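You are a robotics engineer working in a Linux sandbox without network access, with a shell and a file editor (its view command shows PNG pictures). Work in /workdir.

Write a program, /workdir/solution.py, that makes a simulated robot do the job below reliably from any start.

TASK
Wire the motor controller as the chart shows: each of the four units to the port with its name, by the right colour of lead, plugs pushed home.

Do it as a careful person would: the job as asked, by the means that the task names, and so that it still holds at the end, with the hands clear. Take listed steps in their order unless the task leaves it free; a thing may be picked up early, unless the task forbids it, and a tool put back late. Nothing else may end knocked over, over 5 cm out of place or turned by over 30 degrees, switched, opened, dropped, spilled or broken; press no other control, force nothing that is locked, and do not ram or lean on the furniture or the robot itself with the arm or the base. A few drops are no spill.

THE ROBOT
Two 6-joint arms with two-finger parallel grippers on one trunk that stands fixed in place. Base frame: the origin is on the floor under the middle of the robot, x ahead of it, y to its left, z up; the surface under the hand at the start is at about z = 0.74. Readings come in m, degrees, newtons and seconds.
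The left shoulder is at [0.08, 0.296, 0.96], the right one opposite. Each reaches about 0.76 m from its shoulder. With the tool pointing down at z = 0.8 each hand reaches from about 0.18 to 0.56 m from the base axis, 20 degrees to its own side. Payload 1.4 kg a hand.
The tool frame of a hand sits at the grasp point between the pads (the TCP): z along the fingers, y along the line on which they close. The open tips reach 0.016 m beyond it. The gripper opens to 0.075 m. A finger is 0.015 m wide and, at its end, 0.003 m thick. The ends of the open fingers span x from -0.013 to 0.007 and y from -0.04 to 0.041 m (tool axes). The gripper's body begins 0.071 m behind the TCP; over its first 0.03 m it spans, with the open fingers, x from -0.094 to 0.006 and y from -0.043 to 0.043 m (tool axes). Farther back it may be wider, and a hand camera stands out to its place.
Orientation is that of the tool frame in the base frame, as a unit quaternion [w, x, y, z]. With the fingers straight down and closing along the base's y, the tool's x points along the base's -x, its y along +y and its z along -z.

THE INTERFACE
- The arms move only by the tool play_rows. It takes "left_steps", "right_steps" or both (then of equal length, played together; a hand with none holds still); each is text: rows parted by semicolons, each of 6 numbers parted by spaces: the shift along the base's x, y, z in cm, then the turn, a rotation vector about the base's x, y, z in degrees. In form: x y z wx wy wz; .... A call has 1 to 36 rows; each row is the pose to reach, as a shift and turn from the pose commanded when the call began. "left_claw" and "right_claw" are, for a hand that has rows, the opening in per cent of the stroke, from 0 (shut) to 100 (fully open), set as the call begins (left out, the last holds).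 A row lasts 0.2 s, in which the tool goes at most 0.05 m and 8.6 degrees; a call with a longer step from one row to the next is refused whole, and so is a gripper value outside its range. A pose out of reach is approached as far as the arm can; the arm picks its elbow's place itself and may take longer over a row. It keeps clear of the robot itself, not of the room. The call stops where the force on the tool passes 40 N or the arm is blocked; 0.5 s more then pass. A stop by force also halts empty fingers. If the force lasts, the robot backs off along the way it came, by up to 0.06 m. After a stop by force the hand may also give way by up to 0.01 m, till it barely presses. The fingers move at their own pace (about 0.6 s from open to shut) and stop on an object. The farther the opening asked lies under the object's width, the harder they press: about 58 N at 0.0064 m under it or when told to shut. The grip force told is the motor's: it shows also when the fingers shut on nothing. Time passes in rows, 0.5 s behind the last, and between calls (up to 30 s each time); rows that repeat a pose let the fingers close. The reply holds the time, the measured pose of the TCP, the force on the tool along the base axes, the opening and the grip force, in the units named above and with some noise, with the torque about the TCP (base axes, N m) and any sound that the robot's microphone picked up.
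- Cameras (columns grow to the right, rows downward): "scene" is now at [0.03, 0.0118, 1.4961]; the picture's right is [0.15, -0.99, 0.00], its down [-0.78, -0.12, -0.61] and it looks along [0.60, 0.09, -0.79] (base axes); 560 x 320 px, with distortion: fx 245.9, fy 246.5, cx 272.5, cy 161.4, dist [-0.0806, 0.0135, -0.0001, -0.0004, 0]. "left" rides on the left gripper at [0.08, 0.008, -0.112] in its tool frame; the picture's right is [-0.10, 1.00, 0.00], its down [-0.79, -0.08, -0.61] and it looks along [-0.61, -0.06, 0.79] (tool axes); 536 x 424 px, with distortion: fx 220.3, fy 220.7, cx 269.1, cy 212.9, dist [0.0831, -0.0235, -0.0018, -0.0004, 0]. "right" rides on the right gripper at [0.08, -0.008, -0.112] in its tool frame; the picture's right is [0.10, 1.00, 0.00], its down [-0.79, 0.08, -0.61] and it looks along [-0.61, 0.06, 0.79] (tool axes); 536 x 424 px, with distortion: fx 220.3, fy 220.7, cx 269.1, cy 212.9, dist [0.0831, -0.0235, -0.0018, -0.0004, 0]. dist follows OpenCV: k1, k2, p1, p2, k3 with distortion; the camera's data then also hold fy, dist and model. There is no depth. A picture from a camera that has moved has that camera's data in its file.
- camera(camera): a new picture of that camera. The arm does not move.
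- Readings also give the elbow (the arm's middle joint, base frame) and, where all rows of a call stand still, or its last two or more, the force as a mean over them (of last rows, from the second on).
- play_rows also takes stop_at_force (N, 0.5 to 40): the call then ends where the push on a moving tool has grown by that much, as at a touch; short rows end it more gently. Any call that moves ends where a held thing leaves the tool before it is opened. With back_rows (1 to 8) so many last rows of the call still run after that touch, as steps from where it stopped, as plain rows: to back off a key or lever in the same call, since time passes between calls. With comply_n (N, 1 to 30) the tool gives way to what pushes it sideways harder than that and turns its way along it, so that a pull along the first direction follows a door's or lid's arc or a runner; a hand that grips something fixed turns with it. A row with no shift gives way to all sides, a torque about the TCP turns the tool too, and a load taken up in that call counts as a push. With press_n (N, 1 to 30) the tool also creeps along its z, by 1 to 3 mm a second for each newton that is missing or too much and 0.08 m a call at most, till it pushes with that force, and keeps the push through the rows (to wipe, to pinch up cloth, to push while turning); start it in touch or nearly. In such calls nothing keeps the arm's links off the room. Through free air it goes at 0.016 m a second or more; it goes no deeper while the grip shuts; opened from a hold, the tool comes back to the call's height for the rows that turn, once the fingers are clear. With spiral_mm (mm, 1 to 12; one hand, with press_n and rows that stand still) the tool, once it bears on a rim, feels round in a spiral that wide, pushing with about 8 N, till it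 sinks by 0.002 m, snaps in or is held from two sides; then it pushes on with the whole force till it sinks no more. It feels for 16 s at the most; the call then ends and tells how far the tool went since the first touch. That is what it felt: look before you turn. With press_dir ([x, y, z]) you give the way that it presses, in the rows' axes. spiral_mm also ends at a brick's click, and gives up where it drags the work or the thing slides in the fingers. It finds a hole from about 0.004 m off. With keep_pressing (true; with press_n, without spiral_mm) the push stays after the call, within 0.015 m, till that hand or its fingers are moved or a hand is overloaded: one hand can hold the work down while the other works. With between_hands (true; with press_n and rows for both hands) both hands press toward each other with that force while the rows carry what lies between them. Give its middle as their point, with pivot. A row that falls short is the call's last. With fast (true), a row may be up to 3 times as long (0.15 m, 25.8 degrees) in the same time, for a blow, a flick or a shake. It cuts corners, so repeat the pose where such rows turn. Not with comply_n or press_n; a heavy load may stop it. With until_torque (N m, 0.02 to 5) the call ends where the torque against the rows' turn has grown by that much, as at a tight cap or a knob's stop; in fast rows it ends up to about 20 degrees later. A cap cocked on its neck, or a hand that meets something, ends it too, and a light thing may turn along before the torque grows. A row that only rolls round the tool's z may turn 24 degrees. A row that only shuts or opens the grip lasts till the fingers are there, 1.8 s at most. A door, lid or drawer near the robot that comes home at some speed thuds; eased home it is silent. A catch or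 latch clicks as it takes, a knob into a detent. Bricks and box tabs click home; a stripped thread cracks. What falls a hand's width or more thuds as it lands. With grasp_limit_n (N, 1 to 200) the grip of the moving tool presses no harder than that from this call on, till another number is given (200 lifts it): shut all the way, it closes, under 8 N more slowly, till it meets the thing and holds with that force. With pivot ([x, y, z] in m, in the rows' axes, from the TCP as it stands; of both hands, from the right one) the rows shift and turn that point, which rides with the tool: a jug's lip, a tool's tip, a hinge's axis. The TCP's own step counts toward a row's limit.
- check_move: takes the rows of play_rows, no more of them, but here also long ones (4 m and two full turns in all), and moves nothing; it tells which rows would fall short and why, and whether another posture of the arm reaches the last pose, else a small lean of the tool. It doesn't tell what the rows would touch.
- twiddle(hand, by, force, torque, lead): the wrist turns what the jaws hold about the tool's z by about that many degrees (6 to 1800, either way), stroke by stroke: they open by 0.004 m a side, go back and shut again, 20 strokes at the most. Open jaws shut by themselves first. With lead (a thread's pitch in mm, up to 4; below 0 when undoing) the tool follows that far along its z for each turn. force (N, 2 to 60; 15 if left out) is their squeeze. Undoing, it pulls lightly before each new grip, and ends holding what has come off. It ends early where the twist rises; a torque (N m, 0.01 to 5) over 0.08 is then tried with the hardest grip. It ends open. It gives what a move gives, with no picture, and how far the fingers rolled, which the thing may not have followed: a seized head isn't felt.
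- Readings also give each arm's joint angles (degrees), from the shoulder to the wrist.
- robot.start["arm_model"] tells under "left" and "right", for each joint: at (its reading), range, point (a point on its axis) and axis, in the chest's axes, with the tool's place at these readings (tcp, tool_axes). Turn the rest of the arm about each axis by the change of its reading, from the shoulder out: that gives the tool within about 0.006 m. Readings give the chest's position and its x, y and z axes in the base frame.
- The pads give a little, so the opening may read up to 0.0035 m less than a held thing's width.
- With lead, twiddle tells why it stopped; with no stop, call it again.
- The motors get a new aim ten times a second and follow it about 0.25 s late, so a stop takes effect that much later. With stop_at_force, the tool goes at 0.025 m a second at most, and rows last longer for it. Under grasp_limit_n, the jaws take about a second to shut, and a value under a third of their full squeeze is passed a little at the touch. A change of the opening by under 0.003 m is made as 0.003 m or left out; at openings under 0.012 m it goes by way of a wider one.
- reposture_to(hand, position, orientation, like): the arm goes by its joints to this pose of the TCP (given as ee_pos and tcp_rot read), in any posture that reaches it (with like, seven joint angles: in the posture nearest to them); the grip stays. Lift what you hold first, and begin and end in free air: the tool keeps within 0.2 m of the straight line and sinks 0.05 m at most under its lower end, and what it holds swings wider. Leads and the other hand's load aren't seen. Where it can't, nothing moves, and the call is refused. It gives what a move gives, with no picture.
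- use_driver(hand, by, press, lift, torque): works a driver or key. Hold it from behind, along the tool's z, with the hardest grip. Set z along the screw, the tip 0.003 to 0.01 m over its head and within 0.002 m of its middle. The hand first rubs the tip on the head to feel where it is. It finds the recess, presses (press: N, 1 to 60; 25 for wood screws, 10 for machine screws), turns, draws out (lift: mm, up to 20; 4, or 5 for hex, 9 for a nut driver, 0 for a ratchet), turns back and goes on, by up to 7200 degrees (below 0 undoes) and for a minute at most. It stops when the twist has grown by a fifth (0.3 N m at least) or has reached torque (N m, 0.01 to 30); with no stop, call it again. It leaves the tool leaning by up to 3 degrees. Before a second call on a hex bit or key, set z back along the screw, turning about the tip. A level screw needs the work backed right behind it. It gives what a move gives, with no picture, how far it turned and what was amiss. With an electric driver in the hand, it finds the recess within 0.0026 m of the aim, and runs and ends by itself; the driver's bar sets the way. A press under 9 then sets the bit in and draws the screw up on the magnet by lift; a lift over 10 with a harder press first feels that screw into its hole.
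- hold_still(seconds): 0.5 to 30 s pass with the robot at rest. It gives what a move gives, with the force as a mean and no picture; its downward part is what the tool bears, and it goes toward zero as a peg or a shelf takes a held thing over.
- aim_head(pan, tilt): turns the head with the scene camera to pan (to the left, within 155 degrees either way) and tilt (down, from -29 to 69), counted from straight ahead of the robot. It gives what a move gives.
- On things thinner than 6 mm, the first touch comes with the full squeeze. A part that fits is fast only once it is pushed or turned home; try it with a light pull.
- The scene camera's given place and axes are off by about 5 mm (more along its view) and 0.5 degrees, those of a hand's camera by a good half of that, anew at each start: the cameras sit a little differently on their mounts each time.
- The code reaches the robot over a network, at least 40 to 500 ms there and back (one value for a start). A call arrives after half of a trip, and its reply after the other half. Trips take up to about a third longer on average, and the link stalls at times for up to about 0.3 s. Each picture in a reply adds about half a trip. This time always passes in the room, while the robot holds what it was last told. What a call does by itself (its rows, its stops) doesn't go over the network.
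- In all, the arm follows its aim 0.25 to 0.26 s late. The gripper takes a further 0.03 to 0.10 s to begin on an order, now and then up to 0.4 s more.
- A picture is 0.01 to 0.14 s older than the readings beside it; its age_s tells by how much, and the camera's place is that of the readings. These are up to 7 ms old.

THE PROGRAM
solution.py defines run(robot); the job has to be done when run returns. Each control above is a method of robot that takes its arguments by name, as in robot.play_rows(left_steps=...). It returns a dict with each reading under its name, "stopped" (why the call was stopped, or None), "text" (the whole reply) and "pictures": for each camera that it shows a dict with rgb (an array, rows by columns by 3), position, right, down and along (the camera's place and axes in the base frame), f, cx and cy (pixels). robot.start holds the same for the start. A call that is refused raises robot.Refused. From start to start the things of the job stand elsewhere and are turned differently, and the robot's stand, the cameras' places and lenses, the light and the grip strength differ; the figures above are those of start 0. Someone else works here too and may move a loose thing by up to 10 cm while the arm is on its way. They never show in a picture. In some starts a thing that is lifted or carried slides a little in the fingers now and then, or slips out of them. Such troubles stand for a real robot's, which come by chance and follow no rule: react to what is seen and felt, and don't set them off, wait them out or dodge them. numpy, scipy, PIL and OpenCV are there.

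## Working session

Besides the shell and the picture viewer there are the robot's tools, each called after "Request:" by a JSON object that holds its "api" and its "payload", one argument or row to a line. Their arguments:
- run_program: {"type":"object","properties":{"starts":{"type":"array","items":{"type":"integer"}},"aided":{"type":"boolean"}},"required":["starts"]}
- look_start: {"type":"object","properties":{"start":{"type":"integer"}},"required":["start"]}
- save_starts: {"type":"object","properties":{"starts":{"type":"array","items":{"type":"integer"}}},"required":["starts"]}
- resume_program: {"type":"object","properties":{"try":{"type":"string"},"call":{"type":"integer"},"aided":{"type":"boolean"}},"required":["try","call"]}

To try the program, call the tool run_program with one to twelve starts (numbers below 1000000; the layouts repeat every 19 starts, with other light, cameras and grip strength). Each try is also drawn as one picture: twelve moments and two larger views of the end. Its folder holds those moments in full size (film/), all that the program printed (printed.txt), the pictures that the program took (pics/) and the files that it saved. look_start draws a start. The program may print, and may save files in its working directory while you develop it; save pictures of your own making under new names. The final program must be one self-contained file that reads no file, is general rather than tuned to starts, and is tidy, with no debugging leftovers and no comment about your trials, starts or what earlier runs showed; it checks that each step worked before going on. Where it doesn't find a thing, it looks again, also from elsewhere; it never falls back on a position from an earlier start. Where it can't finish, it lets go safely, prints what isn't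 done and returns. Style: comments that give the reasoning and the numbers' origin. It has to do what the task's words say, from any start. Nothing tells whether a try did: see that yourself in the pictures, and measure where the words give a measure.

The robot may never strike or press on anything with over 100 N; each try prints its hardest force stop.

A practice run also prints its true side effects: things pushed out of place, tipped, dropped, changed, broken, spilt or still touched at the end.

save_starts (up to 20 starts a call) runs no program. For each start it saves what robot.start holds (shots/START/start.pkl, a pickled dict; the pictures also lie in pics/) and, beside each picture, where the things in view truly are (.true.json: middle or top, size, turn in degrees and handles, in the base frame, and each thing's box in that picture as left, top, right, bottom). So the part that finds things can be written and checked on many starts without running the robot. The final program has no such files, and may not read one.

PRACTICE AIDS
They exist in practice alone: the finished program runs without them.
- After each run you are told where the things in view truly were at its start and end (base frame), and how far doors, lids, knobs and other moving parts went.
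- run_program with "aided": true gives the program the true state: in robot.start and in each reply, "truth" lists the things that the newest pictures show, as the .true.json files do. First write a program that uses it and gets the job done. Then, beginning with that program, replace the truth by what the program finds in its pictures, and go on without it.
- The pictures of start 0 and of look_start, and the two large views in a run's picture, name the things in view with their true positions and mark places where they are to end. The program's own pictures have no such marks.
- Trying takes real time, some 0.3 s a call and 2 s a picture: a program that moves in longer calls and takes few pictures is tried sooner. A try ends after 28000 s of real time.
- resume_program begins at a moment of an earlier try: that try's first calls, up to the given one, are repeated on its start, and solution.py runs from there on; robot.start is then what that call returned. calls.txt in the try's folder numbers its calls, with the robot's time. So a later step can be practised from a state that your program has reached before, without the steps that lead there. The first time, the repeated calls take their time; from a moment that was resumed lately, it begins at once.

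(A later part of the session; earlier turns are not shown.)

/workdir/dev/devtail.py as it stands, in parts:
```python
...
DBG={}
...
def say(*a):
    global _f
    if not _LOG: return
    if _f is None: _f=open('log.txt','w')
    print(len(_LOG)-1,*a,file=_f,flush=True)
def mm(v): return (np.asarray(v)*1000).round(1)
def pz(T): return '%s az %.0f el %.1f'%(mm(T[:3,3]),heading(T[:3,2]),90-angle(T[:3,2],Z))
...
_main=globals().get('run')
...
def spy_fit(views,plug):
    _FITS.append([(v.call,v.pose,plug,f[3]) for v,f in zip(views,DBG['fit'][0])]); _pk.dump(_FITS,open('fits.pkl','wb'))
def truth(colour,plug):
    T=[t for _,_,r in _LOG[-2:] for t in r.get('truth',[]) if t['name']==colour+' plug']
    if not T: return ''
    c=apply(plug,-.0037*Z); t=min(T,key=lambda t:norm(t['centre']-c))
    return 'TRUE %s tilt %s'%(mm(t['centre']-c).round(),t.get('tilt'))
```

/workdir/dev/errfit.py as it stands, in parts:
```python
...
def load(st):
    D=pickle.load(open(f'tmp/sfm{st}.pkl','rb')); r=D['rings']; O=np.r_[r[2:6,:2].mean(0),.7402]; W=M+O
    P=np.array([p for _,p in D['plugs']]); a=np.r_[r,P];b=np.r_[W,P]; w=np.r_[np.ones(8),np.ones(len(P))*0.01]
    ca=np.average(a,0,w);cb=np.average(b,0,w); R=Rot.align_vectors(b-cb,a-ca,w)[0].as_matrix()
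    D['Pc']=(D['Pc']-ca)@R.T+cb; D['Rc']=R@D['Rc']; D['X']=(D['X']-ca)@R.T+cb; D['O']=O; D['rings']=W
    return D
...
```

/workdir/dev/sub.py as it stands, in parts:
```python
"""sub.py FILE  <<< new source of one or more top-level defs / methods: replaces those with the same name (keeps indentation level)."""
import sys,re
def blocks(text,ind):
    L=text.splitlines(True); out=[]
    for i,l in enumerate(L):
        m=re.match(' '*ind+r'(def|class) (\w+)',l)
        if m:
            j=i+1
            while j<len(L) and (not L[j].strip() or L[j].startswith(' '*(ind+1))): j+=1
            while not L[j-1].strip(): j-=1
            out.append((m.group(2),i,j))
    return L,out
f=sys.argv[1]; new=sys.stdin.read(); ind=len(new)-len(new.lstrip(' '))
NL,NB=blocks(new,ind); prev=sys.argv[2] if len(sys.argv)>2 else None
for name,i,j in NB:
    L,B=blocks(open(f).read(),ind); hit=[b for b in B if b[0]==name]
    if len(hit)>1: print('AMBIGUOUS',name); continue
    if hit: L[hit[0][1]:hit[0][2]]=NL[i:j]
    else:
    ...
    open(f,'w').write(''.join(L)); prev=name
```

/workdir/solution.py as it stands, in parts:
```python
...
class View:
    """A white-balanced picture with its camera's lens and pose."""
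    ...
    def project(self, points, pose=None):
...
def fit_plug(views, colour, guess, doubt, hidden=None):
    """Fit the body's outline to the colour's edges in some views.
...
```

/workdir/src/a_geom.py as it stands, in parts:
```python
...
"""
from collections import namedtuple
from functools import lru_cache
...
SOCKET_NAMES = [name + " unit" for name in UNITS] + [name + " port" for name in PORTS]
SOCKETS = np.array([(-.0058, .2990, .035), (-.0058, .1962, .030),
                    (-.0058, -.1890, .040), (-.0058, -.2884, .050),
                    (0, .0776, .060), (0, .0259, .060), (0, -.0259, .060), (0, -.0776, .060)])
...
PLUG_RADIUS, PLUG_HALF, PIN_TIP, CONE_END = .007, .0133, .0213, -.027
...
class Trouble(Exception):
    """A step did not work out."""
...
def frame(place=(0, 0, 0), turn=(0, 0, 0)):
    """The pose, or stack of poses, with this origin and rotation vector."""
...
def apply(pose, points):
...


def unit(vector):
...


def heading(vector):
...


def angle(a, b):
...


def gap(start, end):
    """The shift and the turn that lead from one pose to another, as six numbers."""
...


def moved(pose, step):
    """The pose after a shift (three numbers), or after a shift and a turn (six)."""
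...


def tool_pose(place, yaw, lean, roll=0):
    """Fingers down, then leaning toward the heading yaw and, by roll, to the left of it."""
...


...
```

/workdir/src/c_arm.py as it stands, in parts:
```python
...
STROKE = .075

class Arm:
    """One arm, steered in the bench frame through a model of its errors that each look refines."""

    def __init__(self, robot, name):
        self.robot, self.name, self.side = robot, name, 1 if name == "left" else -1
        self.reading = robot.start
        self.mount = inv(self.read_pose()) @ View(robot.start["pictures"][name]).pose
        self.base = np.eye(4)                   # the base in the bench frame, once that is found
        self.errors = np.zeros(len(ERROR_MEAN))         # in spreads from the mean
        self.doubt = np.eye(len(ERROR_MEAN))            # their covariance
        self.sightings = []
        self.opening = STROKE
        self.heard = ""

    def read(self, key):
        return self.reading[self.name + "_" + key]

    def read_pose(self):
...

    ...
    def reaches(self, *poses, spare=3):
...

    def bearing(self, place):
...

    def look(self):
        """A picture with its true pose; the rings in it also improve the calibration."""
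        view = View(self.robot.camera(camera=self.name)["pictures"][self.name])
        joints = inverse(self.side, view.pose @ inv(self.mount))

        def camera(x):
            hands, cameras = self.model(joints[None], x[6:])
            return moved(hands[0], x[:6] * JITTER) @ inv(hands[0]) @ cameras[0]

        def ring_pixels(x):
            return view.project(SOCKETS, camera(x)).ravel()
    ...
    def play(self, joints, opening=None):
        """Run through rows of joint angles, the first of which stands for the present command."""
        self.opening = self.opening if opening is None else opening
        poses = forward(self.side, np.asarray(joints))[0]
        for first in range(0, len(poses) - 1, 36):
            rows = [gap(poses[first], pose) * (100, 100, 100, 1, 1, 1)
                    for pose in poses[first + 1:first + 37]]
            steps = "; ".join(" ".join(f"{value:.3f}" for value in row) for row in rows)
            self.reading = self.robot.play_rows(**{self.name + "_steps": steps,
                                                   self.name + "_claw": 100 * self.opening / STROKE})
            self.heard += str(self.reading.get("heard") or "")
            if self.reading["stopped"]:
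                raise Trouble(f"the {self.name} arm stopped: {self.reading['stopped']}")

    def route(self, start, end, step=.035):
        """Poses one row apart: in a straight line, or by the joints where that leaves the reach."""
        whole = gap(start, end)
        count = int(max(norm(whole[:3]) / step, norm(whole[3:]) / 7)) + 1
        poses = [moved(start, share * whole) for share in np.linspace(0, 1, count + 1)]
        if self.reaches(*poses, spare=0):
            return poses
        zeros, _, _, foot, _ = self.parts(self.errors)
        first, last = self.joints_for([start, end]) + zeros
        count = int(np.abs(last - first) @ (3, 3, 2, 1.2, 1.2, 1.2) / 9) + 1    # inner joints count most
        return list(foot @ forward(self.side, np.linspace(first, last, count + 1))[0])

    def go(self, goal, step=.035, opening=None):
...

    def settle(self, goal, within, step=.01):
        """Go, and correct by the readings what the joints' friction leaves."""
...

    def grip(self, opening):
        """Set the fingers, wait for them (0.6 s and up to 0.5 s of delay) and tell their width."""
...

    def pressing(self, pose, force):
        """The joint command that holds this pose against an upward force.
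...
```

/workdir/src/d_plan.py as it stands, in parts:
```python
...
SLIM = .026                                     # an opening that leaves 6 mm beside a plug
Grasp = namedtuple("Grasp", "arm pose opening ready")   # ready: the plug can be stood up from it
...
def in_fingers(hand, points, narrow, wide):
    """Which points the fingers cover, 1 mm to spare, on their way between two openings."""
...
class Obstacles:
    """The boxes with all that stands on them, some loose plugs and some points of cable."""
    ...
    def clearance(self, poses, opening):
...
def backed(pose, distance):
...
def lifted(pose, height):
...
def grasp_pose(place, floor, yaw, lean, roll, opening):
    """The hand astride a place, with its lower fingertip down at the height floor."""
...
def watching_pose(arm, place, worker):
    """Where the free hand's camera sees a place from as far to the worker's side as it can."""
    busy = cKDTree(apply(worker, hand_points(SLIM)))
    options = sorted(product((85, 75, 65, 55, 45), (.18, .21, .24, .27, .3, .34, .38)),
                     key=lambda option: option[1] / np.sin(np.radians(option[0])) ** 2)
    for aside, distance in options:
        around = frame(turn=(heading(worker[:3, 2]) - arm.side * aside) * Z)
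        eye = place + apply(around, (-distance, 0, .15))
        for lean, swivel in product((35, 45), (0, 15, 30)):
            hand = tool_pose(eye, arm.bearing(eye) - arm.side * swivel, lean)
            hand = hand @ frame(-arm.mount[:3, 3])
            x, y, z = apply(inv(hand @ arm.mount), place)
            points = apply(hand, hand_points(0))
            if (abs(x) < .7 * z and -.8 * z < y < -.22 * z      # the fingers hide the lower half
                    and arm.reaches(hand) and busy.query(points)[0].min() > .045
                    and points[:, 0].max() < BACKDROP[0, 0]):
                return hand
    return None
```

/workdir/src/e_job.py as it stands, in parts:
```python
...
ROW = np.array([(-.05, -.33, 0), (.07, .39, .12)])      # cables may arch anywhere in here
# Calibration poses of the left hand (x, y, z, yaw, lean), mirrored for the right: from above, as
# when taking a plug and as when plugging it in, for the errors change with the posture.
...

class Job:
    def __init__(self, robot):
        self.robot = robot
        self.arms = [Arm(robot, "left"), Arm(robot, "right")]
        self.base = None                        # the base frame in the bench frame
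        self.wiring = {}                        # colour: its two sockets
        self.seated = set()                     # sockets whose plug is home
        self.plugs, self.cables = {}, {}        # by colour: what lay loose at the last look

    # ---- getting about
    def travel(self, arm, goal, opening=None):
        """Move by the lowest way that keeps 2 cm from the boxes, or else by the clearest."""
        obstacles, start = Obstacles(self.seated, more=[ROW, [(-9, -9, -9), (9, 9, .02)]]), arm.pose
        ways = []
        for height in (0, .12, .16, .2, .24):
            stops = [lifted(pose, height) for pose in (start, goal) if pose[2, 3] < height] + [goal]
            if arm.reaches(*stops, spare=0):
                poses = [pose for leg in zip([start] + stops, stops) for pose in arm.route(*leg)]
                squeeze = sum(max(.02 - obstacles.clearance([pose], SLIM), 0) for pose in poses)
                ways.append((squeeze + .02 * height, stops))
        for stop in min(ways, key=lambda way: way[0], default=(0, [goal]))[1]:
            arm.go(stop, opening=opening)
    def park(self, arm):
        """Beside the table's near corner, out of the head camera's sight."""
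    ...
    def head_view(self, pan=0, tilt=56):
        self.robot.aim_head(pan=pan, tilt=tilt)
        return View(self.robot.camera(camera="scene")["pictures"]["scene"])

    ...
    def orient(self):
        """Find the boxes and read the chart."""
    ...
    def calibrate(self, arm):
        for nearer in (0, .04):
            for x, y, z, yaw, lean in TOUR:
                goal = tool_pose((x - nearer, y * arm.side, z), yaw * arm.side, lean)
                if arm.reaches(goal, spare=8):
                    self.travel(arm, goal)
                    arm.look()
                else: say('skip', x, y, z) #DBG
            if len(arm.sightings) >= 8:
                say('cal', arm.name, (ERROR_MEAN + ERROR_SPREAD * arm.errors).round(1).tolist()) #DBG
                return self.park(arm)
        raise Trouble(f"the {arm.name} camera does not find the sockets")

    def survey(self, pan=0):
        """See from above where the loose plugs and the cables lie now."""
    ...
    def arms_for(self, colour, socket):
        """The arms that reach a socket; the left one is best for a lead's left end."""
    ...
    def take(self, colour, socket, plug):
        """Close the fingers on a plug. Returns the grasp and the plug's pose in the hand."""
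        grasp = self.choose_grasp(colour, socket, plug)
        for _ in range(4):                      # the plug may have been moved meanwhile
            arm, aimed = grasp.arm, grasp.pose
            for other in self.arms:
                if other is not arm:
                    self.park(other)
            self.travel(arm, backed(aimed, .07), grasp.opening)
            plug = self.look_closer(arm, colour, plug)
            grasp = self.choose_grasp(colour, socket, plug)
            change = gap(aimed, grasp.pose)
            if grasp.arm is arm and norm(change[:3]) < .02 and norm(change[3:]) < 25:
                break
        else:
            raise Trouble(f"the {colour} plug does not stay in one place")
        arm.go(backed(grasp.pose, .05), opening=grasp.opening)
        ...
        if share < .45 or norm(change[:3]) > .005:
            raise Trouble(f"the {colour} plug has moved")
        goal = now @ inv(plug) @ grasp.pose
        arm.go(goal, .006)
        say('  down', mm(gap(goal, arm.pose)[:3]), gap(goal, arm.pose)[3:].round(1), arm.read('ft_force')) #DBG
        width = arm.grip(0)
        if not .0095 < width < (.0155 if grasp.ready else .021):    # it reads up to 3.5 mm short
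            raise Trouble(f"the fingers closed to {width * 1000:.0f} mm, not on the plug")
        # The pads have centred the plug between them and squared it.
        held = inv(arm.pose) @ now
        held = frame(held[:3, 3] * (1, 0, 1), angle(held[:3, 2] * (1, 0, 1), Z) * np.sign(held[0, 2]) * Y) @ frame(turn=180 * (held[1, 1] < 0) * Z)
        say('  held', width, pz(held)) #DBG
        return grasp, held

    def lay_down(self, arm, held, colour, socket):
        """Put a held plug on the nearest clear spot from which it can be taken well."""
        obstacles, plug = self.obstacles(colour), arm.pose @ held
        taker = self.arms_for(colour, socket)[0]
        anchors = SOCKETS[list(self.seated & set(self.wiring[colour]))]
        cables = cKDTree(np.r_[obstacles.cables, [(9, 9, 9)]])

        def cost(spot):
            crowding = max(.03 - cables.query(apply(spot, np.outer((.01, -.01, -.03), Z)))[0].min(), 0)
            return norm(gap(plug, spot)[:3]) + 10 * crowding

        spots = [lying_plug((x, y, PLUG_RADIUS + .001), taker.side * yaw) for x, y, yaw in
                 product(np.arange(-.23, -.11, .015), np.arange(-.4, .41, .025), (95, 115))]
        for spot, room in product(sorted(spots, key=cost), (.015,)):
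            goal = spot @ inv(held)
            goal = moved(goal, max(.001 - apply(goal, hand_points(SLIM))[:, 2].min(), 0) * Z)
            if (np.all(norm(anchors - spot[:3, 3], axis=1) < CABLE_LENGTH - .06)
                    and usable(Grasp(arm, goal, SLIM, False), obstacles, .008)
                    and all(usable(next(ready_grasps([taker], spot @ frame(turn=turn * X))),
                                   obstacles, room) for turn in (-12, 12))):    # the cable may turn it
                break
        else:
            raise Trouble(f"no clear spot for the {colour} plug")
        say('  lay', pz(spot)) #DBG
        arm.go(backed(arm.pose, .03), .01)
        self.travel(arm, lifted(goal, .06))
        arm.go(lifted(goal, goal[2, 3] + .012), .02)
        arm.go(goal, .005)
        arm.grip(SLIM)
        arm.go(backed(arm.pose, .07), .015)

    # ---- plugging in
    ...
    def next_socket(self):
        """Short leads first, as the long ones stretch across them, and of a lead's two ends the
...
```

```bash
cd /workdir && python - <<'E'
import re
s=open('src/c_arm.py').read()
s=s.replace('''class Arm:
''','''class Link:
    """Passes calls on to the robot and keeps its latest readings and the sounds it heard."""

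    def __init__(self, robot):
        self.robot, self.readings, self.sounds = robot, dict(robot.start), ""

    def call(self, control, **arguments):
        try:
            reply = getattr(self.robot, control)(**arguments)
        except self.robot.Refused as refusal:
            raise Trouble(f"{control} was refused: {refusal}") from refusal
        self.readings.update(reply)
        self.sounds += str(reply.get("heard") or "")
        if reply["stopped"]:
            raise Trouble(reply["stopped"])
        return reply

    def view(self, camera):
        return View(self.call("camera", camera=camera)["pictures"][camera])


class Arm:
''')
s=s.replace('''    def __init__(self, robot, name):
        self.robot, self.name, self.side = robot, name, 1 if name == "left" else -1
        self.reading = robot.start
        self.mount = inv(self.read_pose()) @ View(robot.start["pictures"][name]).pose''','''    def __init__(self, link, name):
        self.link, self.name, self.side = link, name, 1 if name == "left" else -1
        self.mount = inv(self.read_pose()) @ View(link.readings["pictures"][name]).pose''')
s=s.replace('        self.heard = ""\n','        self.held = None                        # the pose of a plug in the fingers (tool frame)\n').replace('self.reading[self.name + "_" + key]','self.link.readings[self.name + "_" + key]')
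s=s.replace('View(self.robot.camera(camera=self.name)["pictures"][self.name])','self.link.view(self.name)')
a=s.index('            self.reading = self.robot.play_rows'); b=s.index('    def route')
s=s[:a]+'''            self.link.call("play_rows", **{self.name + "_steps": steps,
                                           self.name + "_claw": 100 * self.opening / STROKE})

'''+s[b:]
open('src/c_arm.py','w').write(s)
s=open('src/e_job.py').read()
a=s.index('# Calibration poses'); b=s.index('class Job')
s=s[:a]+'''# Calibration poses of the left hand (x, y, z, yaw, lean, roll), mirrored for the right: from above,
# as when taking a plug and as when plugging it in, for the errors change with the posture.
TOUR = ((-.02, .20, .19, -5, 25, 0), (-.02, .08, .18, -22, 32, 0), (-.05, .18, .18, 15, 22, -5),
        (-.06, .14, .18, -55, 15, 8), (-.12, .30, .11, -85, -32, 0), (-.14, .22, .10, -70, -32, 8),
        (-.13, .22, .11, -100, -30, 12), (-.14, .12, .11, -95, -25, 22),
        (-.04, .25, .16, -6, 58, 0), (-.03, .03, .16, -30, 58, 0), (-.08, -.05, .21, -55, 42, 0))
# Where the pin is tried, in mm ahead and to the left of its aim; the hole takes it from 1 mm off.
TAPS = ((0, 0), (0, 1.3), (0, -1.3), (-2, 0), (2, 0), (0, 2.6), (0, -2.6), (-2, 1.5), (-2, -1.5),
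        (2, 1.5), (2, -1.5))


'''+s[b:]
s=s.replace('''        self.robot = robot
        self.arms = [Arm(robot, "left"), Arm(robot, "right")]''','''        self.link = Link(robot)
        self.arms = [Arm(self.link, "left"), Arm(self.link, "right")]''')
s=s.replace('''        self.plugs, self.cables = {}, {} ''','''        self.setbacks = Counter()               # by socket: the turns that did not get it plugged
        self.plugs, self.cables = {}, {} ''')
s=s.replace('''        self.robot.aim_head(pan=pan, tilt=tilt)
        return View(self.robot.camera(camera="scene")["pictures"]["scene"])''','''        self.link.call("aim_head", pan=pan, tilt=tilt)
        return self.link.view("scene")''')
s=s.replace('for x, y, z, yaw, lean in TOUR','for x, y, z, yaw, lean, roll in TOUR').replace('yaw * arm.side, lean)\n                if arm.reaches(goal, spare=8)','yaw * arm.side, lean, roll * arm.side)\n                if arm.reaches(goal)')
a=s.index("        # The pads have centred"); b=s.index("    def lay_down")
s=s[:a]+'''        # The pads have centred the plug between them and squared it.
        held = inv(arm.pose) @ now
        arm.held = frame(held[:3, 3] * (1, 0, 1), heading(held[[2, 0], 2]) * Y)
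        if held[1, 1] < 0:
            arm.held = arm.held @ frame(turn=180 * Z)
        say('  held', width, pz(arm.held)) #DBG
        if grasp.ready:
            self.measure(arm, colour, [arm.look()], (.1, 2, 3, 1, .1))
        return grasp

'''+s[b:]
s=s.replace('Returns the grasp and the plug\'s pose in the hand.','Returns the grasp.').replace('def lay_down(self, arm, held, colour, socket)','def lay_down(self, arm, colour, socket)').replace('self.obstacles(colour), arm.pose @ held','self.obstacles(colour), arm.pose @ arm.held').replace('spot @ inv(held)','spot @ inv(arm.held)').replace('        arm.grip(SLIM)\n','        arm.grip(SLIM)\n        arm.held = None\n')
s=s.replace('''            for other in self.arms:
                if other is not arm:
                    self.park(other)
''','''            self.park(self.other(arm))
''').replace('backed(aimed, .07)','backed(aimed, .06)')
s=s.replace('''    # ---- getting about
''','''    # ---- getting about
    def other(self, arm):
        return self.arms[arm is self.arms[0]]

''')
open('src/e_job.py','w').write(s)
E
sed -i 's/^from collections import namedtuple/from collections import Counter, namedtuple/' src/a_geom.py
python dev/sub.py src/d_plan.py <<'E'
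def usable(grasp, obstacles, room):
    """Whether the hand can come and go along its fingers, with so much room."""
    way = [backed(grasp.pose, distance) for distance in (0, .012, .025, .04, .06)]
    return grasp.arm.reaches(way[0], way[-1]) and obstacles.clearance(way, grasp.opening) > room


def ready_grasps(arms, plug):
    """Grasps from which a plug on the table can be stood up, the best first.

    The fingers come from the cable's side and make about 58 degrees with the plug. At 49 their
    backs would lie on the table; past 62 the camera would touch it at the low sockets. The pads
    square the plug as they close, so they may start a little askew or rolled.
    """
    options = sorted(product((0, -10, 10), (0, -8, 8, -15, 15), (0, 3)),
                     key=lambda option: np.abs(option) @ (1, 1, 2))
    for arm, (askew, roll, steeper) in product(arms, options):
        opening = SLIM + .003 * bool(askew)
        pose = grasp_pose(plug[:3, 3], 0, heading(-plug[:3, 2]) + askew, 58 + steeper - 90, roll,
                          opening)
        yield Grasp(arm, pose, opening, True)


def upright(held, socket, yaw, offset, tilt=(0, 0)):
    """The hand's pose that stands a held plug on its pin, at an offset (mm: ahead, left, up) from
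    a socket, and with a tilt about the first two of these axes."""
    hand = tool_pose((0, 0, 0), 0, angle(held[:3, 2], Z))
    hand = frame(turn=np.degrees(np.cross((hand @ held)[:3, 2], -Z))) @ hand
    hand = moved(hand, -apply(hand @ held, PIN_TIP * Z))
    return frame(SOCKETS[socket], yaw * Z) @ frame(np.array(offset) / 1000, (*tilt, 0)) @ hand
E
python dev/sub.py src/e_job.py <<'E'
    def aim(self, arm, colour, socket):
        """Bring the plug upright over its socket and measure it there with both cameras.
        Returns the hand's yaw."""
        helper, obstacles = self.other(arm), Obstacles(self.seated)
        yaw = max(arm.bearing(SOCKETS[socket]) + np.array([0, -8, 8, -16, 16]), key=lambda yaw: min(
            .006, obstacles.clearance([upright(arm.held, socket, yaw, (0, 0, 0))], .022)))
        arm.go(backed(arm.pose, .05), .012)
        self.travel(arm, lifted(upright(arm.held, socket, yaw, (-100, 0, 0)), .125))
        over = upright(arm.held, socket, yaw, (0, 0, 35))
        arm.go(over, .02)
        self.travel(helper, watching_pose(helper, SOCKETS[socket] + .03 * Z, over), 0)
        say('  yaw', round(yaw), round(arm.bearing(SOCKETS[socket])), 'post', pz(helper.pose)); checkpoint(self, colour, socket, arm.name, yaw) #DBG
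        views = [arm.look(), helper.look()]
        say('  ring', [(v.rings[socket] - v.project(SOCKETS[socket])[0]).round(1).tolist() if socket in v.rings else None for v in views]) #DBG
        self.measure(arm, colour, views, (3, 2, 3, 1, .1))
        return yaw

    def locate(self, arm, colour, views, guess, doubt):
        """Fit a held plug, leaving out what the fingers hide from the other hand's camera."""
        hand = arm.pose

        def hidden(view, places):
            rays = unit(view.pose[:3, 3] - places)[:, None] * np.arange(0, .06, .001)[:, None]
            own = norm(gap(hand @ arm.mount, view.pose)[:3]) < .03
            return in_fingers(hand, places[:, None] + rays, .014, .014).any(1) & ~own

        plug, shares = fit_plug(views, colour, guess, doubt, hidden)
        g = gap(np.eye(4), inv(guess) @ plug); spy_fit(views, plug) #DBG
        say('    fit', mm(g[:3]), g[3:5].round(1), np.round(shares, 2), truth(colour, inv(self.base) @ plug)) #DBG
        return plug, shares

    def measure(self, arm, colour, views, doubt):
        """Correct the plug's pose in the hand."""
        plug, shares = self.locate(arm, colour, views, arm.pose @ arm.held, doubt)
        if shares[0] < .4:
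            raise Trouble(f"the {colour} plug is not where the fingers took it")
        arm.held = inv(arm.pose) @ plug

    def push_home(self, arm, colour, socket, yaw):
        """Tap lightly till the watching camera sees the pin sink, then push till it snaps."""
        def press(*rows):
            """Rows of (mm ahead, mm deep, newtons, two tilts)."""
            first = len(commands) - 1
            commands.extend(arm.pressing(upright(arm.held, socket, yaw, (x + ahead, y, -depth),
                                                 tilt or (0, 0)), force)
                            for ahead, depth, force, *tilt in rows)
            arm.play(commands[first:])

        off = lambda: mm(apply(frame(turn=-yaw * Z), apply(arm.pose @ arm.held, PIN_TIP * Z) - SOCKETS[socket])) #DBG
        snaps = self.link.sounds.count("snap")
        for x, y in TAPS:
            above = upright(arm.held, socket, yaw, (x, y, 2.5))
            arm.settle(above, .0008)
            o = off() #DBG
            commands = [arm.pressing(above, 0)]
            press((0, -1, 0), (0, .5, 1), (0, 2, 3), (-2, 3, 4), (1.5, 3, 4), (-1, 4, 6), (0, 5.5, 8),
                  (0, 5.5, 8))
            expected = upright(arm.held, socket, yaw, (x / 2, y / 2, -2.5)) @ arm.held
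            plug, (share,) = self.locate(arm, colour, [self.other(arm).look()], expected,
                                         (2, .1, 4, .1, .1))
            sunk = SOCKETS[socket, 2] - apply(plug, PIN_TIP * Z)[2]
            say('  tap', x, y, o, off(), 'sunk', mm(sunk)) #DBG
            if sunk > .0022 or self.link.sounds.count("snap") > snaps:
                break
            press((0, 4, 5), (0, 2, 2), (0, 0, 0), (0, -3, 0))
        else:
            raise Trouble(f"the {colour} plug does not find its socket")
        pushes = [[(0, 5 + .3 * f, f) for f in (force - 2, force, force)] for force in (13, 17, 20, 23)]
        pushes += [[(0, 14, 23)] * 2, [(0, 16, 23)] * 2]
        pushes += [[(0, 14, 23, size * np.sin(t), size * np.cos(t)) for t in np.arange(9) * np.pi / 4]
                   + [(0, 14, 23)] for size in (3, 6)]
        for k, rows in enumerate(pushes):
            press(*rows)
            if self.link.sounds.count("snap") > snaps:
                break
        say('  PUSH', k, off(), (frame(turn=-yaw * Z)[:3, :3] @ arm.read('ft_force')).round()) #DBG
        press(*np.linspace(rows[-1], (0, 8, 0), 7)[1:])
        if self.link.sounds.count("snap") == snaps:
            raise Trouble(f"the {colour} plug does not snap in")

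    def plug_in(self, colour, socket):
        arms = self.arms_for(colour, socket)
        if not self.plugs[colour]:
            raise Trouble(f"no loose {colour} plug in sight")
        plug = max(self.plugs[colour], key=lambda plug: arms[0].side * plug[1, 3])
        grasp = self.take(colour, socket, plug)
        arm = grasp.arm
        if not grasp.ready:
            return self.lay_down(arm, colour, socket)
        yaw = self.aim(arm, colour, socket)
        self.push_home(arm, colour, socket, yaw)
        self.seated.add(socket)
        arm.grip(.022)
        held, arm.held = arm.held, None
        arm.go(upright(held, socket, yaw, (-30, 0, 0)), .01)
        arm.go(lifted(upright(held, socket, yaw, (-90, 0, 0)), .11), .02)
        self.locate(arm, colour, [self.other(arm).look()], upright(held, socket, yaw, (0, 0, -8)) @ held, (2, .1, 4, .1, .1)) #DBG
        self.park(self.other(arm))

    def let_go(self, arm, colour, socket):
        """After trouble: lay down what is still held, and draw the hand back."""
        if arm.held is not None and arm.read("grip_width") > .008:
            self.park(self.other(arm))
            self.lay_down(arm, colour, socket)
        elif arm.pose[2, 3] < .1:
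            arm.grip(SLIM)
            if arm.reaches(backed(arm.pose, .04), spare=0):
                arm.go(backed(arm.pose, .04), .015)
        arm.held = None

    def work(self):
        if self.base is None: #DBG
         self.orient()
         for arm in self.arms:
            self.calibrate(arm)
        for _ in range(DBG.get('turns', 16)):
            checkpoint(self) #DBG
            self.survey()
            step = self.next_socket()
            if step is None:
                return say('ALL DONE')
            say('==', step[0], SOCKET_NAMES[step[1]]) #DBG
            try:
                self.plug_in(*step)
            except Trouble as trouble:
                say('TROUBLE', trouble)
                for arm in self.arms:
                    self.let_go(arm, *step)
            self.setbacks[step[1]] += 1
            if self.setbacks[step[1]] > 4:
                return
E
python - <<'E'
s=open('src/d_plan.py').read()
s=s.replace("                return hand\n    return None","                return hand\n    raise Trouble(f\"the {arm.name} camera cannot watch the socket\")")
open('src/d_plan.py','w').write(s)
E
cat >> dev/devtail.py <<'E'
_CK={}
def checkpoint(job,*extra):
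    r,job.link.robot=job.link.robot,None; pics=job.link.readings.pop('pictures',None)
    st=lambda o:{k:v for k,v in o.__dict__.items() if k not in ('link','arms')}
    _CK[len(_LOG)-1]=_pk.dumps((st(job),[st(a) for a in job.arms],extra)); job.link.robot=r; _pk.dump(_CK,open('ck.pkl','wb'))
def restore(robot,blob):
    import base64,zlib
    j,arms,extra=_pk.loads(zlib.decompress(base64.b64decode(blob))); job=Job.__new__(Job); job.__dict__.update(j); job.link=Link(robot); job.arms=[]
    for d in arms: a=Arm.__new__(Arm); a.__dict__.update(d); a.link=job.link; job.arms.append(a)
    return job,extra
E
cat > dev/resume.py <<'E'
# resume.py RUN CALL [turns] -> solution.py that goes on from the last survey checkpoint <= CALL
import sys,pickle,base64,zlib,glob,os
run=glob.glob('/workdir/runs/'+sys.argv[1])[0]; C=pickle.load(open(run+'/ck.pkl','rb'))
c=max(k for k in C if k<=int(sys.argv[2]) and not pickle.loads(C[k])[2])
open('/workdir/tmp/res.py','w').write('DBG["turns"]=%s\ndef _main(robot):\n    restore(robot,%r)[0].work()\n'%((sys.argv+['16'])[3],base64.b64encode(zlib.compress(C[c]))))
os.system('python /workdir/dev/build.py /workdir/tmp/res.py'); print('resume',run.split('/')[-1],c)
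E
cat > dev/log.sh <<'E'
#!/bin/bash
# log.sh RUNGLOB [egrep pattern]
for f in /workdir/runs/$1/log.txt; do echo "## $(basename $(dirname $f))"; grep -E "${2:-.}" $f | grep -v ' look [lr] ' | sed 's/  */ /g; s/\[ /[/g; s/\. / /g; s/\.\]/]/g; s/ \]/]/g' | cut -c1-190; done
E
chmod +x dev/log.sh; python dev/build.py
```

```text
added locate
added measure
added let_go
1164 lines
```

Request:
{"api": "run_program", "payload": {
  "starts": [2,8,1],
  "aided": true
}}

```text
start 2: the program ran to its end; ended at 669 s after 363 calls; force stops 1, the hardest at 40 N; side effects: yellow lead a is still touched; picture: runs/016_start2/film.png
truly, at the start (base frame, m): yellow lead middle [0.408, -0.102, 0.743]; yellow plug middle [0.396, 0.162, 0.747], turned 174.0 degrees; yellow plug middle [0.42, -0.367, 0.747], turned 11.0 degrees; red lead middle [0.314, -0.152, 0.743]; red plug middle [0.296, 0.112, 0.747], turned 176.0 degrees; red plug middle [0.333, -0.416, 0.747], turned 12.0 degrees; blue lead middle [0.354, -0.022, 0.743]; blue plug middle [0.347, 0.242, 0.747], turned 10.0 degrees; blue plug middle [0.363, -0.287, 0.747], turned 174.0 degrees; green lead middle [0.428, 0.007, 0.743]; green plug middle [0.415, 0.272, 0.747], turned 11.0 degrees; green plug middle [0.441, -0.257, 0.747], turned 11.0 degrees
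truly, at the end (base frame, m): yellow lead middle [0.534, 0.084, 0.834]; yellow plug middle [0.534, 0.261, 0.8], turned 165.0 degrees; yellow plug middle [0.533, -0.014, 0.815], turned -148.0 degrees; red lead middle [0.314, -0.152, 0.743]; red plug middle [0.296, 0.112, 0.747], turned 174.0 degrees; red plug middle [0.333, -0.416, 0.747], turned 11.0 degrees; blue lead middle [0.353, -0.022, 0.743]; blue plug middle [0.347, 0.242, 0.747], turned 9.0 degrees; blue plug middle [0.362, -0.286, 0.747], turned -176.0 degrees; green lead middle [0.555, -0.114, 0.833]; green plug middle [0.533, -0.066, 0.816], turned -40.0 degrees; green plug middle [0.528, -0.23, 0.796], turned -72.0 degrees; wiring chart middle [0.783, -0.036, 0.873], turned -94.0 degrees
k()
    ~~~~~~~~~~~~~~~^^
  File "solution.py", line 1106, in work
    self.let_go(arm, *step)
    ~~~~~~~~~~~^^^^^^^^^^^^
  File "solution.py", line 1065, in let_go
    self.lay_down(arm, colour, socket)
    ~~~~~~~~~~~~~^^^^^^^^^^^^^^^^^^^^^
  File "solution.py", line 951, in lay_down
    raise Trouble(f"no clear spot for the {colour} plug")
<run_path>.Trouble: no clear spot for the yellow plug

start 8: the program ran to its end; ended at 1089 s after 691 calls; force stops 0; side effects: none; picture: runs/016_start8/film.png
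truly, at the start (base frame, m): yellow lead middle [0.399, -0.007, 0.743]; yellow plug middle [0.398, 0.258, 0.747], turned 172.0 degrees; yellow plug middle [0.4, -0.272, 0.747], turned 8.0 degrees; red lead middle [0.307, -0.066, 0.743]; red plug middle [0.283, 0.197, 0.747], turned 177.0 degrees; red plug middle [0.334, -0.33, 0.747], turned 14.0 degrees; blue lead middle [0.34, 0.112, 0.743]; blue plug middle [0.319, 0.376, 0.747], turned 13.0 degrees; blue plug middle [0.363, -0.151, 0.747], turned 177.0 degrees; green lead middle [0.428, 0.089, 0.743]; green plug middle [0.424, 0.353, 0.747], turned 9.0 degrees; green plug middle [0.432, -0.176, 0.747], turned 9.0 degrees
truly, at the end (base frame, m): yellow lead middle [0.505, 0.172, 0.807]; yellow plug middle [0.527, 0.31, 0.79], turned -30.0 degrees; yellow plug middle [0.533, 0.036, 0.816], turned -152.0 degrees; red lead middle [0.508, -0.114, 0.815]; red plug middle [0.533, 0.087, 0.816], turned -26.0 degrees; red plug middle [0.37, -0.273, 0.747], turned -29.0 degrees; blue lead middle [0.492, 0.063, 0.805]; blue plug middle [0.527, 0.207, 0.787], turned -13.0 degrees; blue plug middle [0.533, -0.068, 0.816], turned 176.0 degrees; green lead middle [0.541, -0.041, 0.832]; green plug middle [0.533, -0.016, 0.815], turned -30.0 degrees; green plug middle [0.526, -0.18, 0.796], turned 140.0 degrees; wiring chart middle [0.757, -0.066, 0.873], turned -73.0 degrees

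start 1: the program ran to its end; ended at 551 s after 321 calls; force stops 0; side effects: none; picture: runs/016_start1/film.png
truly, at the start (base frame, m): yellow lead middle [0.384, 0.02, 0.743]; yellow plug middle [0.389, 0.285, 0.747], turned 170.0 degrees; yellow plug middle [0.381, -0.245, 0.747], turned 10.0 degrees; red lead middle [0.304, 0.082, 0.743]; red plug middle [0.33, 0.346, 0.747], turned 104.0 degrees; red plug middle [0.28, -0.182, 0.747], turned 4.0 degrees; blue lead middle [0.353, 0.168, 0.743]; blue plug middle [0.347, 0.431, 0.747], turned 12.0 degrees; blue plug middle [0.302, -0.088, 0.747], turned 147.0 degrees; green lead middle [0.419, 0.088, 0.743]; green plug middle [0.421, 0.353, 0.747], turned 7.0 degrees; green plug middle [0.416, -0.177, 0.747], turned 7.0 degrees; wiring chart middle [0.753, 0.136, 0.873], turned -90.0 degrees
truly, at the end (base frame, m): yellow lead middle [0.601, 0.229, 0.883]; yellow plug middle [0.528, 0.36, 0.79], turned -4.0 degrees; yellow plug middle [0.533, 0.086, 0.816], turned -159.0 degrees; red lead middle [0.569, -0.061, 0.89]; red plug middle [0.533, 0.138, 0.816], turned -20.0 degrees; red plug middle [0.527, -0.23, 0.805], turned 157.0 degrees; blue lead middle [0.505, 0.097, 0.816]; blue plug middle [0.527, 0.257, 0.785], turned 1.0 degrees; blue plug middle [0.533, -0.018, 0.816], turned 136.0 degrees; green lead middle [0.553, -0.003, 0.84]; green plug middle [0.527, -0.13, 0.796], turned -40.0 degrees
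```

```bash
cd /workdir; dev/log.sh '016*' '==|TROUBLE|tap|PUSH|DONE|real|lay|rror'
```

```text
## 016_start1
60 == green WHEEL port
81 tap 0 0 [0 -0.1 2] [-1.5 0.2 -5.4] sunk 3.1
83 ! play_rows None snap
83 PUSH 1 [-7.7 1.5 -17] [2 1 15]
92 == green WHEEL unit
112 tap 0 0 [0.5 0.5 2.4] [-2.6 2 -5.8] sunk 3.5
114 ! play_rows None snap
114 PUSH 1 [-8.1 1.2 -15.5] [5 -0 12]
123 == yellow LAMP port
145 tap 0 0 [0.3 0.1 2.5] [-1.2 -0.3 -6.6] sunk 3.1
147 ! play_rows None snap
147 PUSH 1 [-5.4 1.5 -15.9] [5 1 12]
156 == yellow LAMP unit
177 tap 0 0 [0 0 1.6] [-2 0.4 -5.8] sunk 3.5
179 ! play_rows None snap
179 PUSH 1 [-7.8 -0.1 -15.9] [5 1 13]
188 == blue KEYS unit
207 tap 0 0 [0.7 -0.6 2.5] [-1.9 -0.7 -5.8] sunk 3.6
209 ! play_rows None snap
209 PUSH 1 [-7.5 -0.2 -15.9] [6 1 9]
218 == blue KEYS port
238 tap 0 0 [0.2 0.5 2.8] [-1.8 0.1 -5.3] sunk 2.5
241 ! play_rows None snap
241 PUSH 2 [-9.2 0.1 -18.8] [7 0 15]
250 == red PEDAL port
270 tap 0 0 [0.1 -0.1 2.2] [-2.1 0.5 -4.7] sunk 2.1
275 tap 0 1.3 [-0.2 1.2 2.7] [-1.8 1.2 -5.1] sunk 3.0
278 ! play_rows None snap
278 PUSH 2 [-7.8 2.5 -15.7] [12 -0 9]
287 == red PEDAL unit
309 tap 0 0 [-0.2 0.3 1.5] [-2.6 0.3 -5.5] sunk 2.9
312 ! play_rows None snap
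312 PUSH 2 [-8.5 0.5 -16.3] [7 1 12]
321 ALL DONE
321 real s 863 cpu 31
## 016_start2
60 == green WHEEL port
82 tap 0 0 [0.6 0.4 2.8] [-0.8 -0.2 -4] sunk -2.1
86 tap 0 1.3 [0.1 1.4 2.7] [-2.2 1.2 -4.3] sunk 2.6
89 ! play_rows None snap
89 PUSH 2 [-7.9 1.8 -16.9] [14 -1 9]
98 == green WHEEL unit
121 tap 0 0 [-0.2 -0 2.3] [-1.3 -0.5 -5.5] sunk 1.6
129 tap 0 1.3 [-0.2 2.3 2.1] [-1.1 0.9 -5.2] sunk 1.0
136 tap 0 -1.3 [-0 -0.9 2.5] [-1.5 -0.9 -5.9] sunk 2.1
142 tap -2 0 [-2.5 0.4 2.3] [-2.7 0.1 -3.9] sunk -0.6
147 tap 2 0 [2.2 0.2 1.8] [1.2 0.1 -4.9] sunk -0.4
155 tap 0 2.6 [-0.5 2.2 1.6] [-1 2.9 -3.3] sunk -3.7
162 tap 0 -2.6 [0.1 -2.3 2] [-3.1 -2 -3.2] sunk -3.9
167 tap -2 1.5 [-2.8 1.2 2.5] [-5.2 1 -3.1] sunk -4.1
175 tap -2 -1.5 [-2.9 -1.6 2.1] [-3.9 -2.1 -3.6] sunk -9.1
183 tap 2 1.5 [1.5 1.2 2.1] [2.2 0.7 -4.6] sunk 0.3
189 tap 2 -1.5 [2 -1.9 2.3] [0.8 0.4 -4.3] sunk -10.1
190 TROUBLE the green plug does not find its socket
191 lay [-170 -175 8] az -95 el 0.0
202 == green WHEEL unit
224 tap 0 0 [1.4 -0.2 4.3] [-2.6 0.5 -5.3] sunk 1.4
232 tap 0 1.3 [0 2.1 2.6] [-3.7 -0.7 -6.4] sunk 1.5
240 tap 0 -1.3 [0.7 -1.4 3.1] [-3 -1.1 -4.7] sunk 0.7
246 tap -2 0 [-2.5 0.1 2.8] [-2.9 -0.2 -4.8] sunk 0.9
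254 tap 2 0 [2 0 3.2] [-2.9 -1.7 -5.9] sunk 1.9
262 tap 0 2.6 [1.1 1.7 3.5] [-0.7 2.7 -3.1] sunk -1.0
270 tap 0 -2.6 [-0.1 -2.9 2.7] [-2.8 -1.4 -4.9] sunk 1.5
278 tap -2 1.5 [-1.8 1.8 1.7] [-2.9 -0.6 -5.4] sunk 0.5
282 tap -2 -1.5 [-2.5 -1.4 2.3] [-3.9 0.6 -4.3] sunk -1.3
290 tap 2 1.5 [1.8 2.3 2.5] [2.3 3.3 -3.3] sunk -4.1
295 tap 2 -1.5 [1.6 -1.8 2.6] [-0.9 -1.4 -6.8] sunk 2.8
297 ! play_rows None snap
297 PUSH 1 [-6.5 -0.8 -15.9] [6 0 14]
306 == yellow LAMP port
328 tap 0 0 [-0.1 -0.1 1.8] [-1.5 1.5 -6.7] sunk 4.0
330 ! play_rows None snap
330 PUSH 1 [-6.6 1.2 -18.1] [5 1 13]
339 == yellow LAMP unit
359 tap 0 0 [0.2 0.5 1.9] [-1.2 1.8 -1.8] sunk 2.5
362 ! play_rows stopped in row 3 (left hand): the force on the tool passed its limit at 40 N (the readings are from after the stop); the commanded pose is now the measured one None
362 TROUBLE stopped in row 3 (left hand): the force on the tool passed its limit at 40 N (the readings are from after the stop); the commanded pose is now the measured one
 arm.play(commands[first:])
 File "solution.py", line 578, in play
 self.link.call("play_rows", **{self.name + "_steps": steps,
 self.lay_down(arm, colour, socket)
 File "solution.py", line 951, in lay_down
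363 real s 1082 cpu 27
## 016_start8
62 == green WHEEL port
84 tap 0 0 [0.5 0.4 2.6] [-2.3 -0.2 -5.8] sunk 2.5
87 ! play_rows None snap
87 PUSH 2 [-8.3 -0.7 -18.1] [11 -0 12]
96 == green WHEEL unit
116 tap 0 0 [-0.2 0.1 1.8] [2.9 0.5 -2.7] sunk -7.1
120 tap 0 1.3 [0.5 1.3 2.8] [0.9 2.4 -1.8] sunk -8.1
125 tap 0 -1.3 [-0.1 -1.6 2] [-0.8 -0.2 -1.6] sunk -8.1
131 tap -2 0 [-2.4 0.2 2.2] [-2.2 -0.5 -1.9] sunk -8.3
138 tap 2 0 [2.5 0.5 2.4] [1.9 1.4 -2.4] sunk -8.0
142 tap 0 2.6 [0.3 2.4 2.3] [1.2 2.7 -2.8] sunk -8.0
146 tap 0 -2.6 [-0.3 -2.6 1.9] [-2.2 -1.1 -2.6] sunk -9.2
150 tap -2 1.5 [-2.7 1.7 2.5] [-5 1.8 -3.4] sunk -8.3
158 tap -2 -1.5 [-1.5 -2.3 2.6] [-2.3 -2.1 -4.4] sunk -8.1
166 tap 2 1.5 [0.3 1.3 0.1] [0.7 2.4 -5.3] sunk 2.5
174 PUSH 7 [-4.4 1.2 -18.4] [10 1 18]
175 TROUBLE the green plug does not snap in
176 lay [-230 -150 8] az -95 el 0.0
187 == green WHEEL unit
208 tap 0 0 [0.1 0.5 1.8] [-1.4 1.3 -4.4] sunk 1.1
215 tap 0 1.3 [-0.1 1.7 2.1] [-1 0.7 -4.5] sunk 1.1
220 tap 0 -1.3 [-0.8 -1.3 2.7] [-1.1 -0.3 -4.8] sunk 2.2
225 ! play_rows None snap
225 PUSH 4 [-11.6 0.4 -19.5] [6 1 19]
234 == yellow LAMP port
253 tap 0 0 [-0.7 -0.4 2.4] [-1.6 1.4 -5.1] sunk 2.7
255 ! play_rows None snap
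255 PUSH 1 [-7.8 1.3 -16.3] [8 1 9]
264 == yellow LAMP unit
285 tap 0 0 [0.8 -0.1 2.5] [-2.5 1.5 -6.4] sunk 6.6
286 ! play_rows None snap
286 PUSH 0 [-5.6 0.9 -13.4] [3 0 11]
295 == blue KEYS unit
317 tap 0 0 [0 -0.6 2.6] [-2.5 -0.4 -6] sunk 1.9
323 tap 0 1.3 [-0.4 1.2 1.8] [-2.5 2.4 -7] sunk 3.0
324 ! play_rows None snap
324 PUSH 0 [-7.4 0.7 -13.8] [6 0 9]
333 == blue KEYS port
357 tap 0 0 [1 -1.2 4.1] [-1.9 1.1 -5.3] sunk 3.1
360 ! play_rows None snap
360 PUSH 2 [-9.8 1.3 -16.5] [5 0 14]
369 == red PEDAL port
388 tap 0 0 [0.7 0.3 2.4] [-1.9 1 -6.8] sunk 3.0
390 ! play_rows None snap
390 PUSH 1 [-7.4 0.6 -15.7] [8 -0 12]
399 == red PEDAL unit
414 TROUBLE the red plug is not where the fingers took it
415 lay [-155 -300 8] az -95 el 0.0
426 == red PEDAL unit
445 tap 0 0 [0.2 0.3 2.9] [0.5 0.3 -2.8] sunk -1.0
453 tap 0 1.3 [0.8 1 2.7] [0.2 1.7 -4.6] sunk -0.1
458 tap 0 -1.3 [-0.2 -1 3] [-0.3 -0.4 -3.1] sunk -0.5
465 tap -2 0 [-1.6 0.1 2.6] [-0.4 0.1 -4.2] sunk -0.2
469 tap 2 0 [1.4 0.2 2.4] [-0.2 -0.6 -5.5] sunk 0.6
476 tap 0 2.6 [0.8 2.7 2.6] [-0.1 2.9 -5.3] sunk 0.2
484 tap 0 -2.6 [-0.3 -2.6 2.7] [-0.4 -1.2 -5.5] sunk 1.3
491 tap -2 1.5 [-2.3 1.4 2.1] [-0.6 2.3 -4.5] sunk -0.6
497 tap -2 -1.5 [-1.7 -0.8 3] [-2.5 0.5 -2.5] sunk -2.6
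505 tap 2 1.5 [1.7 0.7 1.5] [-0.1 1.5 -4.8] sunk -0.1
513 tap 2 -1.5 [1.8 -1.1 1.5] [0.9 -1.1 -4.9] sunk 1.3
514 TROUBLE the red plug does not find its socket
515 lay [-155 -300 8] az -95 el 0.0
526 == red PEDAL unit
548 tap 0 0 [1.5 0.3 3.8] [2.9 1.4 -0.7] sunk -4.2
553 tap 0 1.3 [0.1 1 3.2] [0.5 2.3 -1.5] sunk -4.5
557 tap 0 -1.3 [-0.2 -0.9 2.6] [0.7 -1.2 -3.4] sunk -3.2
565 tap -2 0 [-1.2 0.7 3.5] [-1.8 -0.7 -3] sunk -2.7
571 tap 2 0 [1.8 -0.2 2.8] [1.9 0.5 -5.4] sunk -7.0
578 tap 0 2.6 [-0.5 2.7 2.5] [-4.4 2.1 -6.9] sunk -8.7
584 tap 0 -2.6 [0.2 -2.6 2.3] [-5.6 -1.5 -8.7] sunk 6.8
592 PUSH 7 [-20.3 -2 -30.7] [5 0 20]
593 TROUBLE the red plug does not snap in
594 lay [-155 -300 8] az -95 el 0.0
605 == red PEDAL unit
626 tap 0 0 [0.1 -0.3 1.9] [-1 -0.1 -2.1] sunk -5.0
630 tap 0 1.3 [0.1 1.4 3] [-2.5 0.9 -2.3] sunk -4.7
634 tap 0 -1.3 [-0.1 -1.4 3.2] [-1.8 -1 -3.2] sunk -4.1
641 tap -2 0 [-1.6 -0 3] [-4.3 -1.1 -4.6] sunk -4.0
649 tap 2 0 [1 -0.6 1.1] [0.1 -0.8 -5.5] sunk -3.4
653 tap 0 2.6 [0.2 2.9 2.8] [-4.9 2.4 -6.5] sunk 2.5
661 PUSH 7 [-17.8 3.5 -25.8] [7 1 19]
662 TROUBLE the red plug does not snap in
663 lay [-155 -275 8] az -95 el 0.0
674 == red PEDAL unit
685 TROUBLE the red plug is not where the fingers took it
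685 lay [-155 -275 8] az -95 el 0.0
691 real s 2186 cpu 52
```

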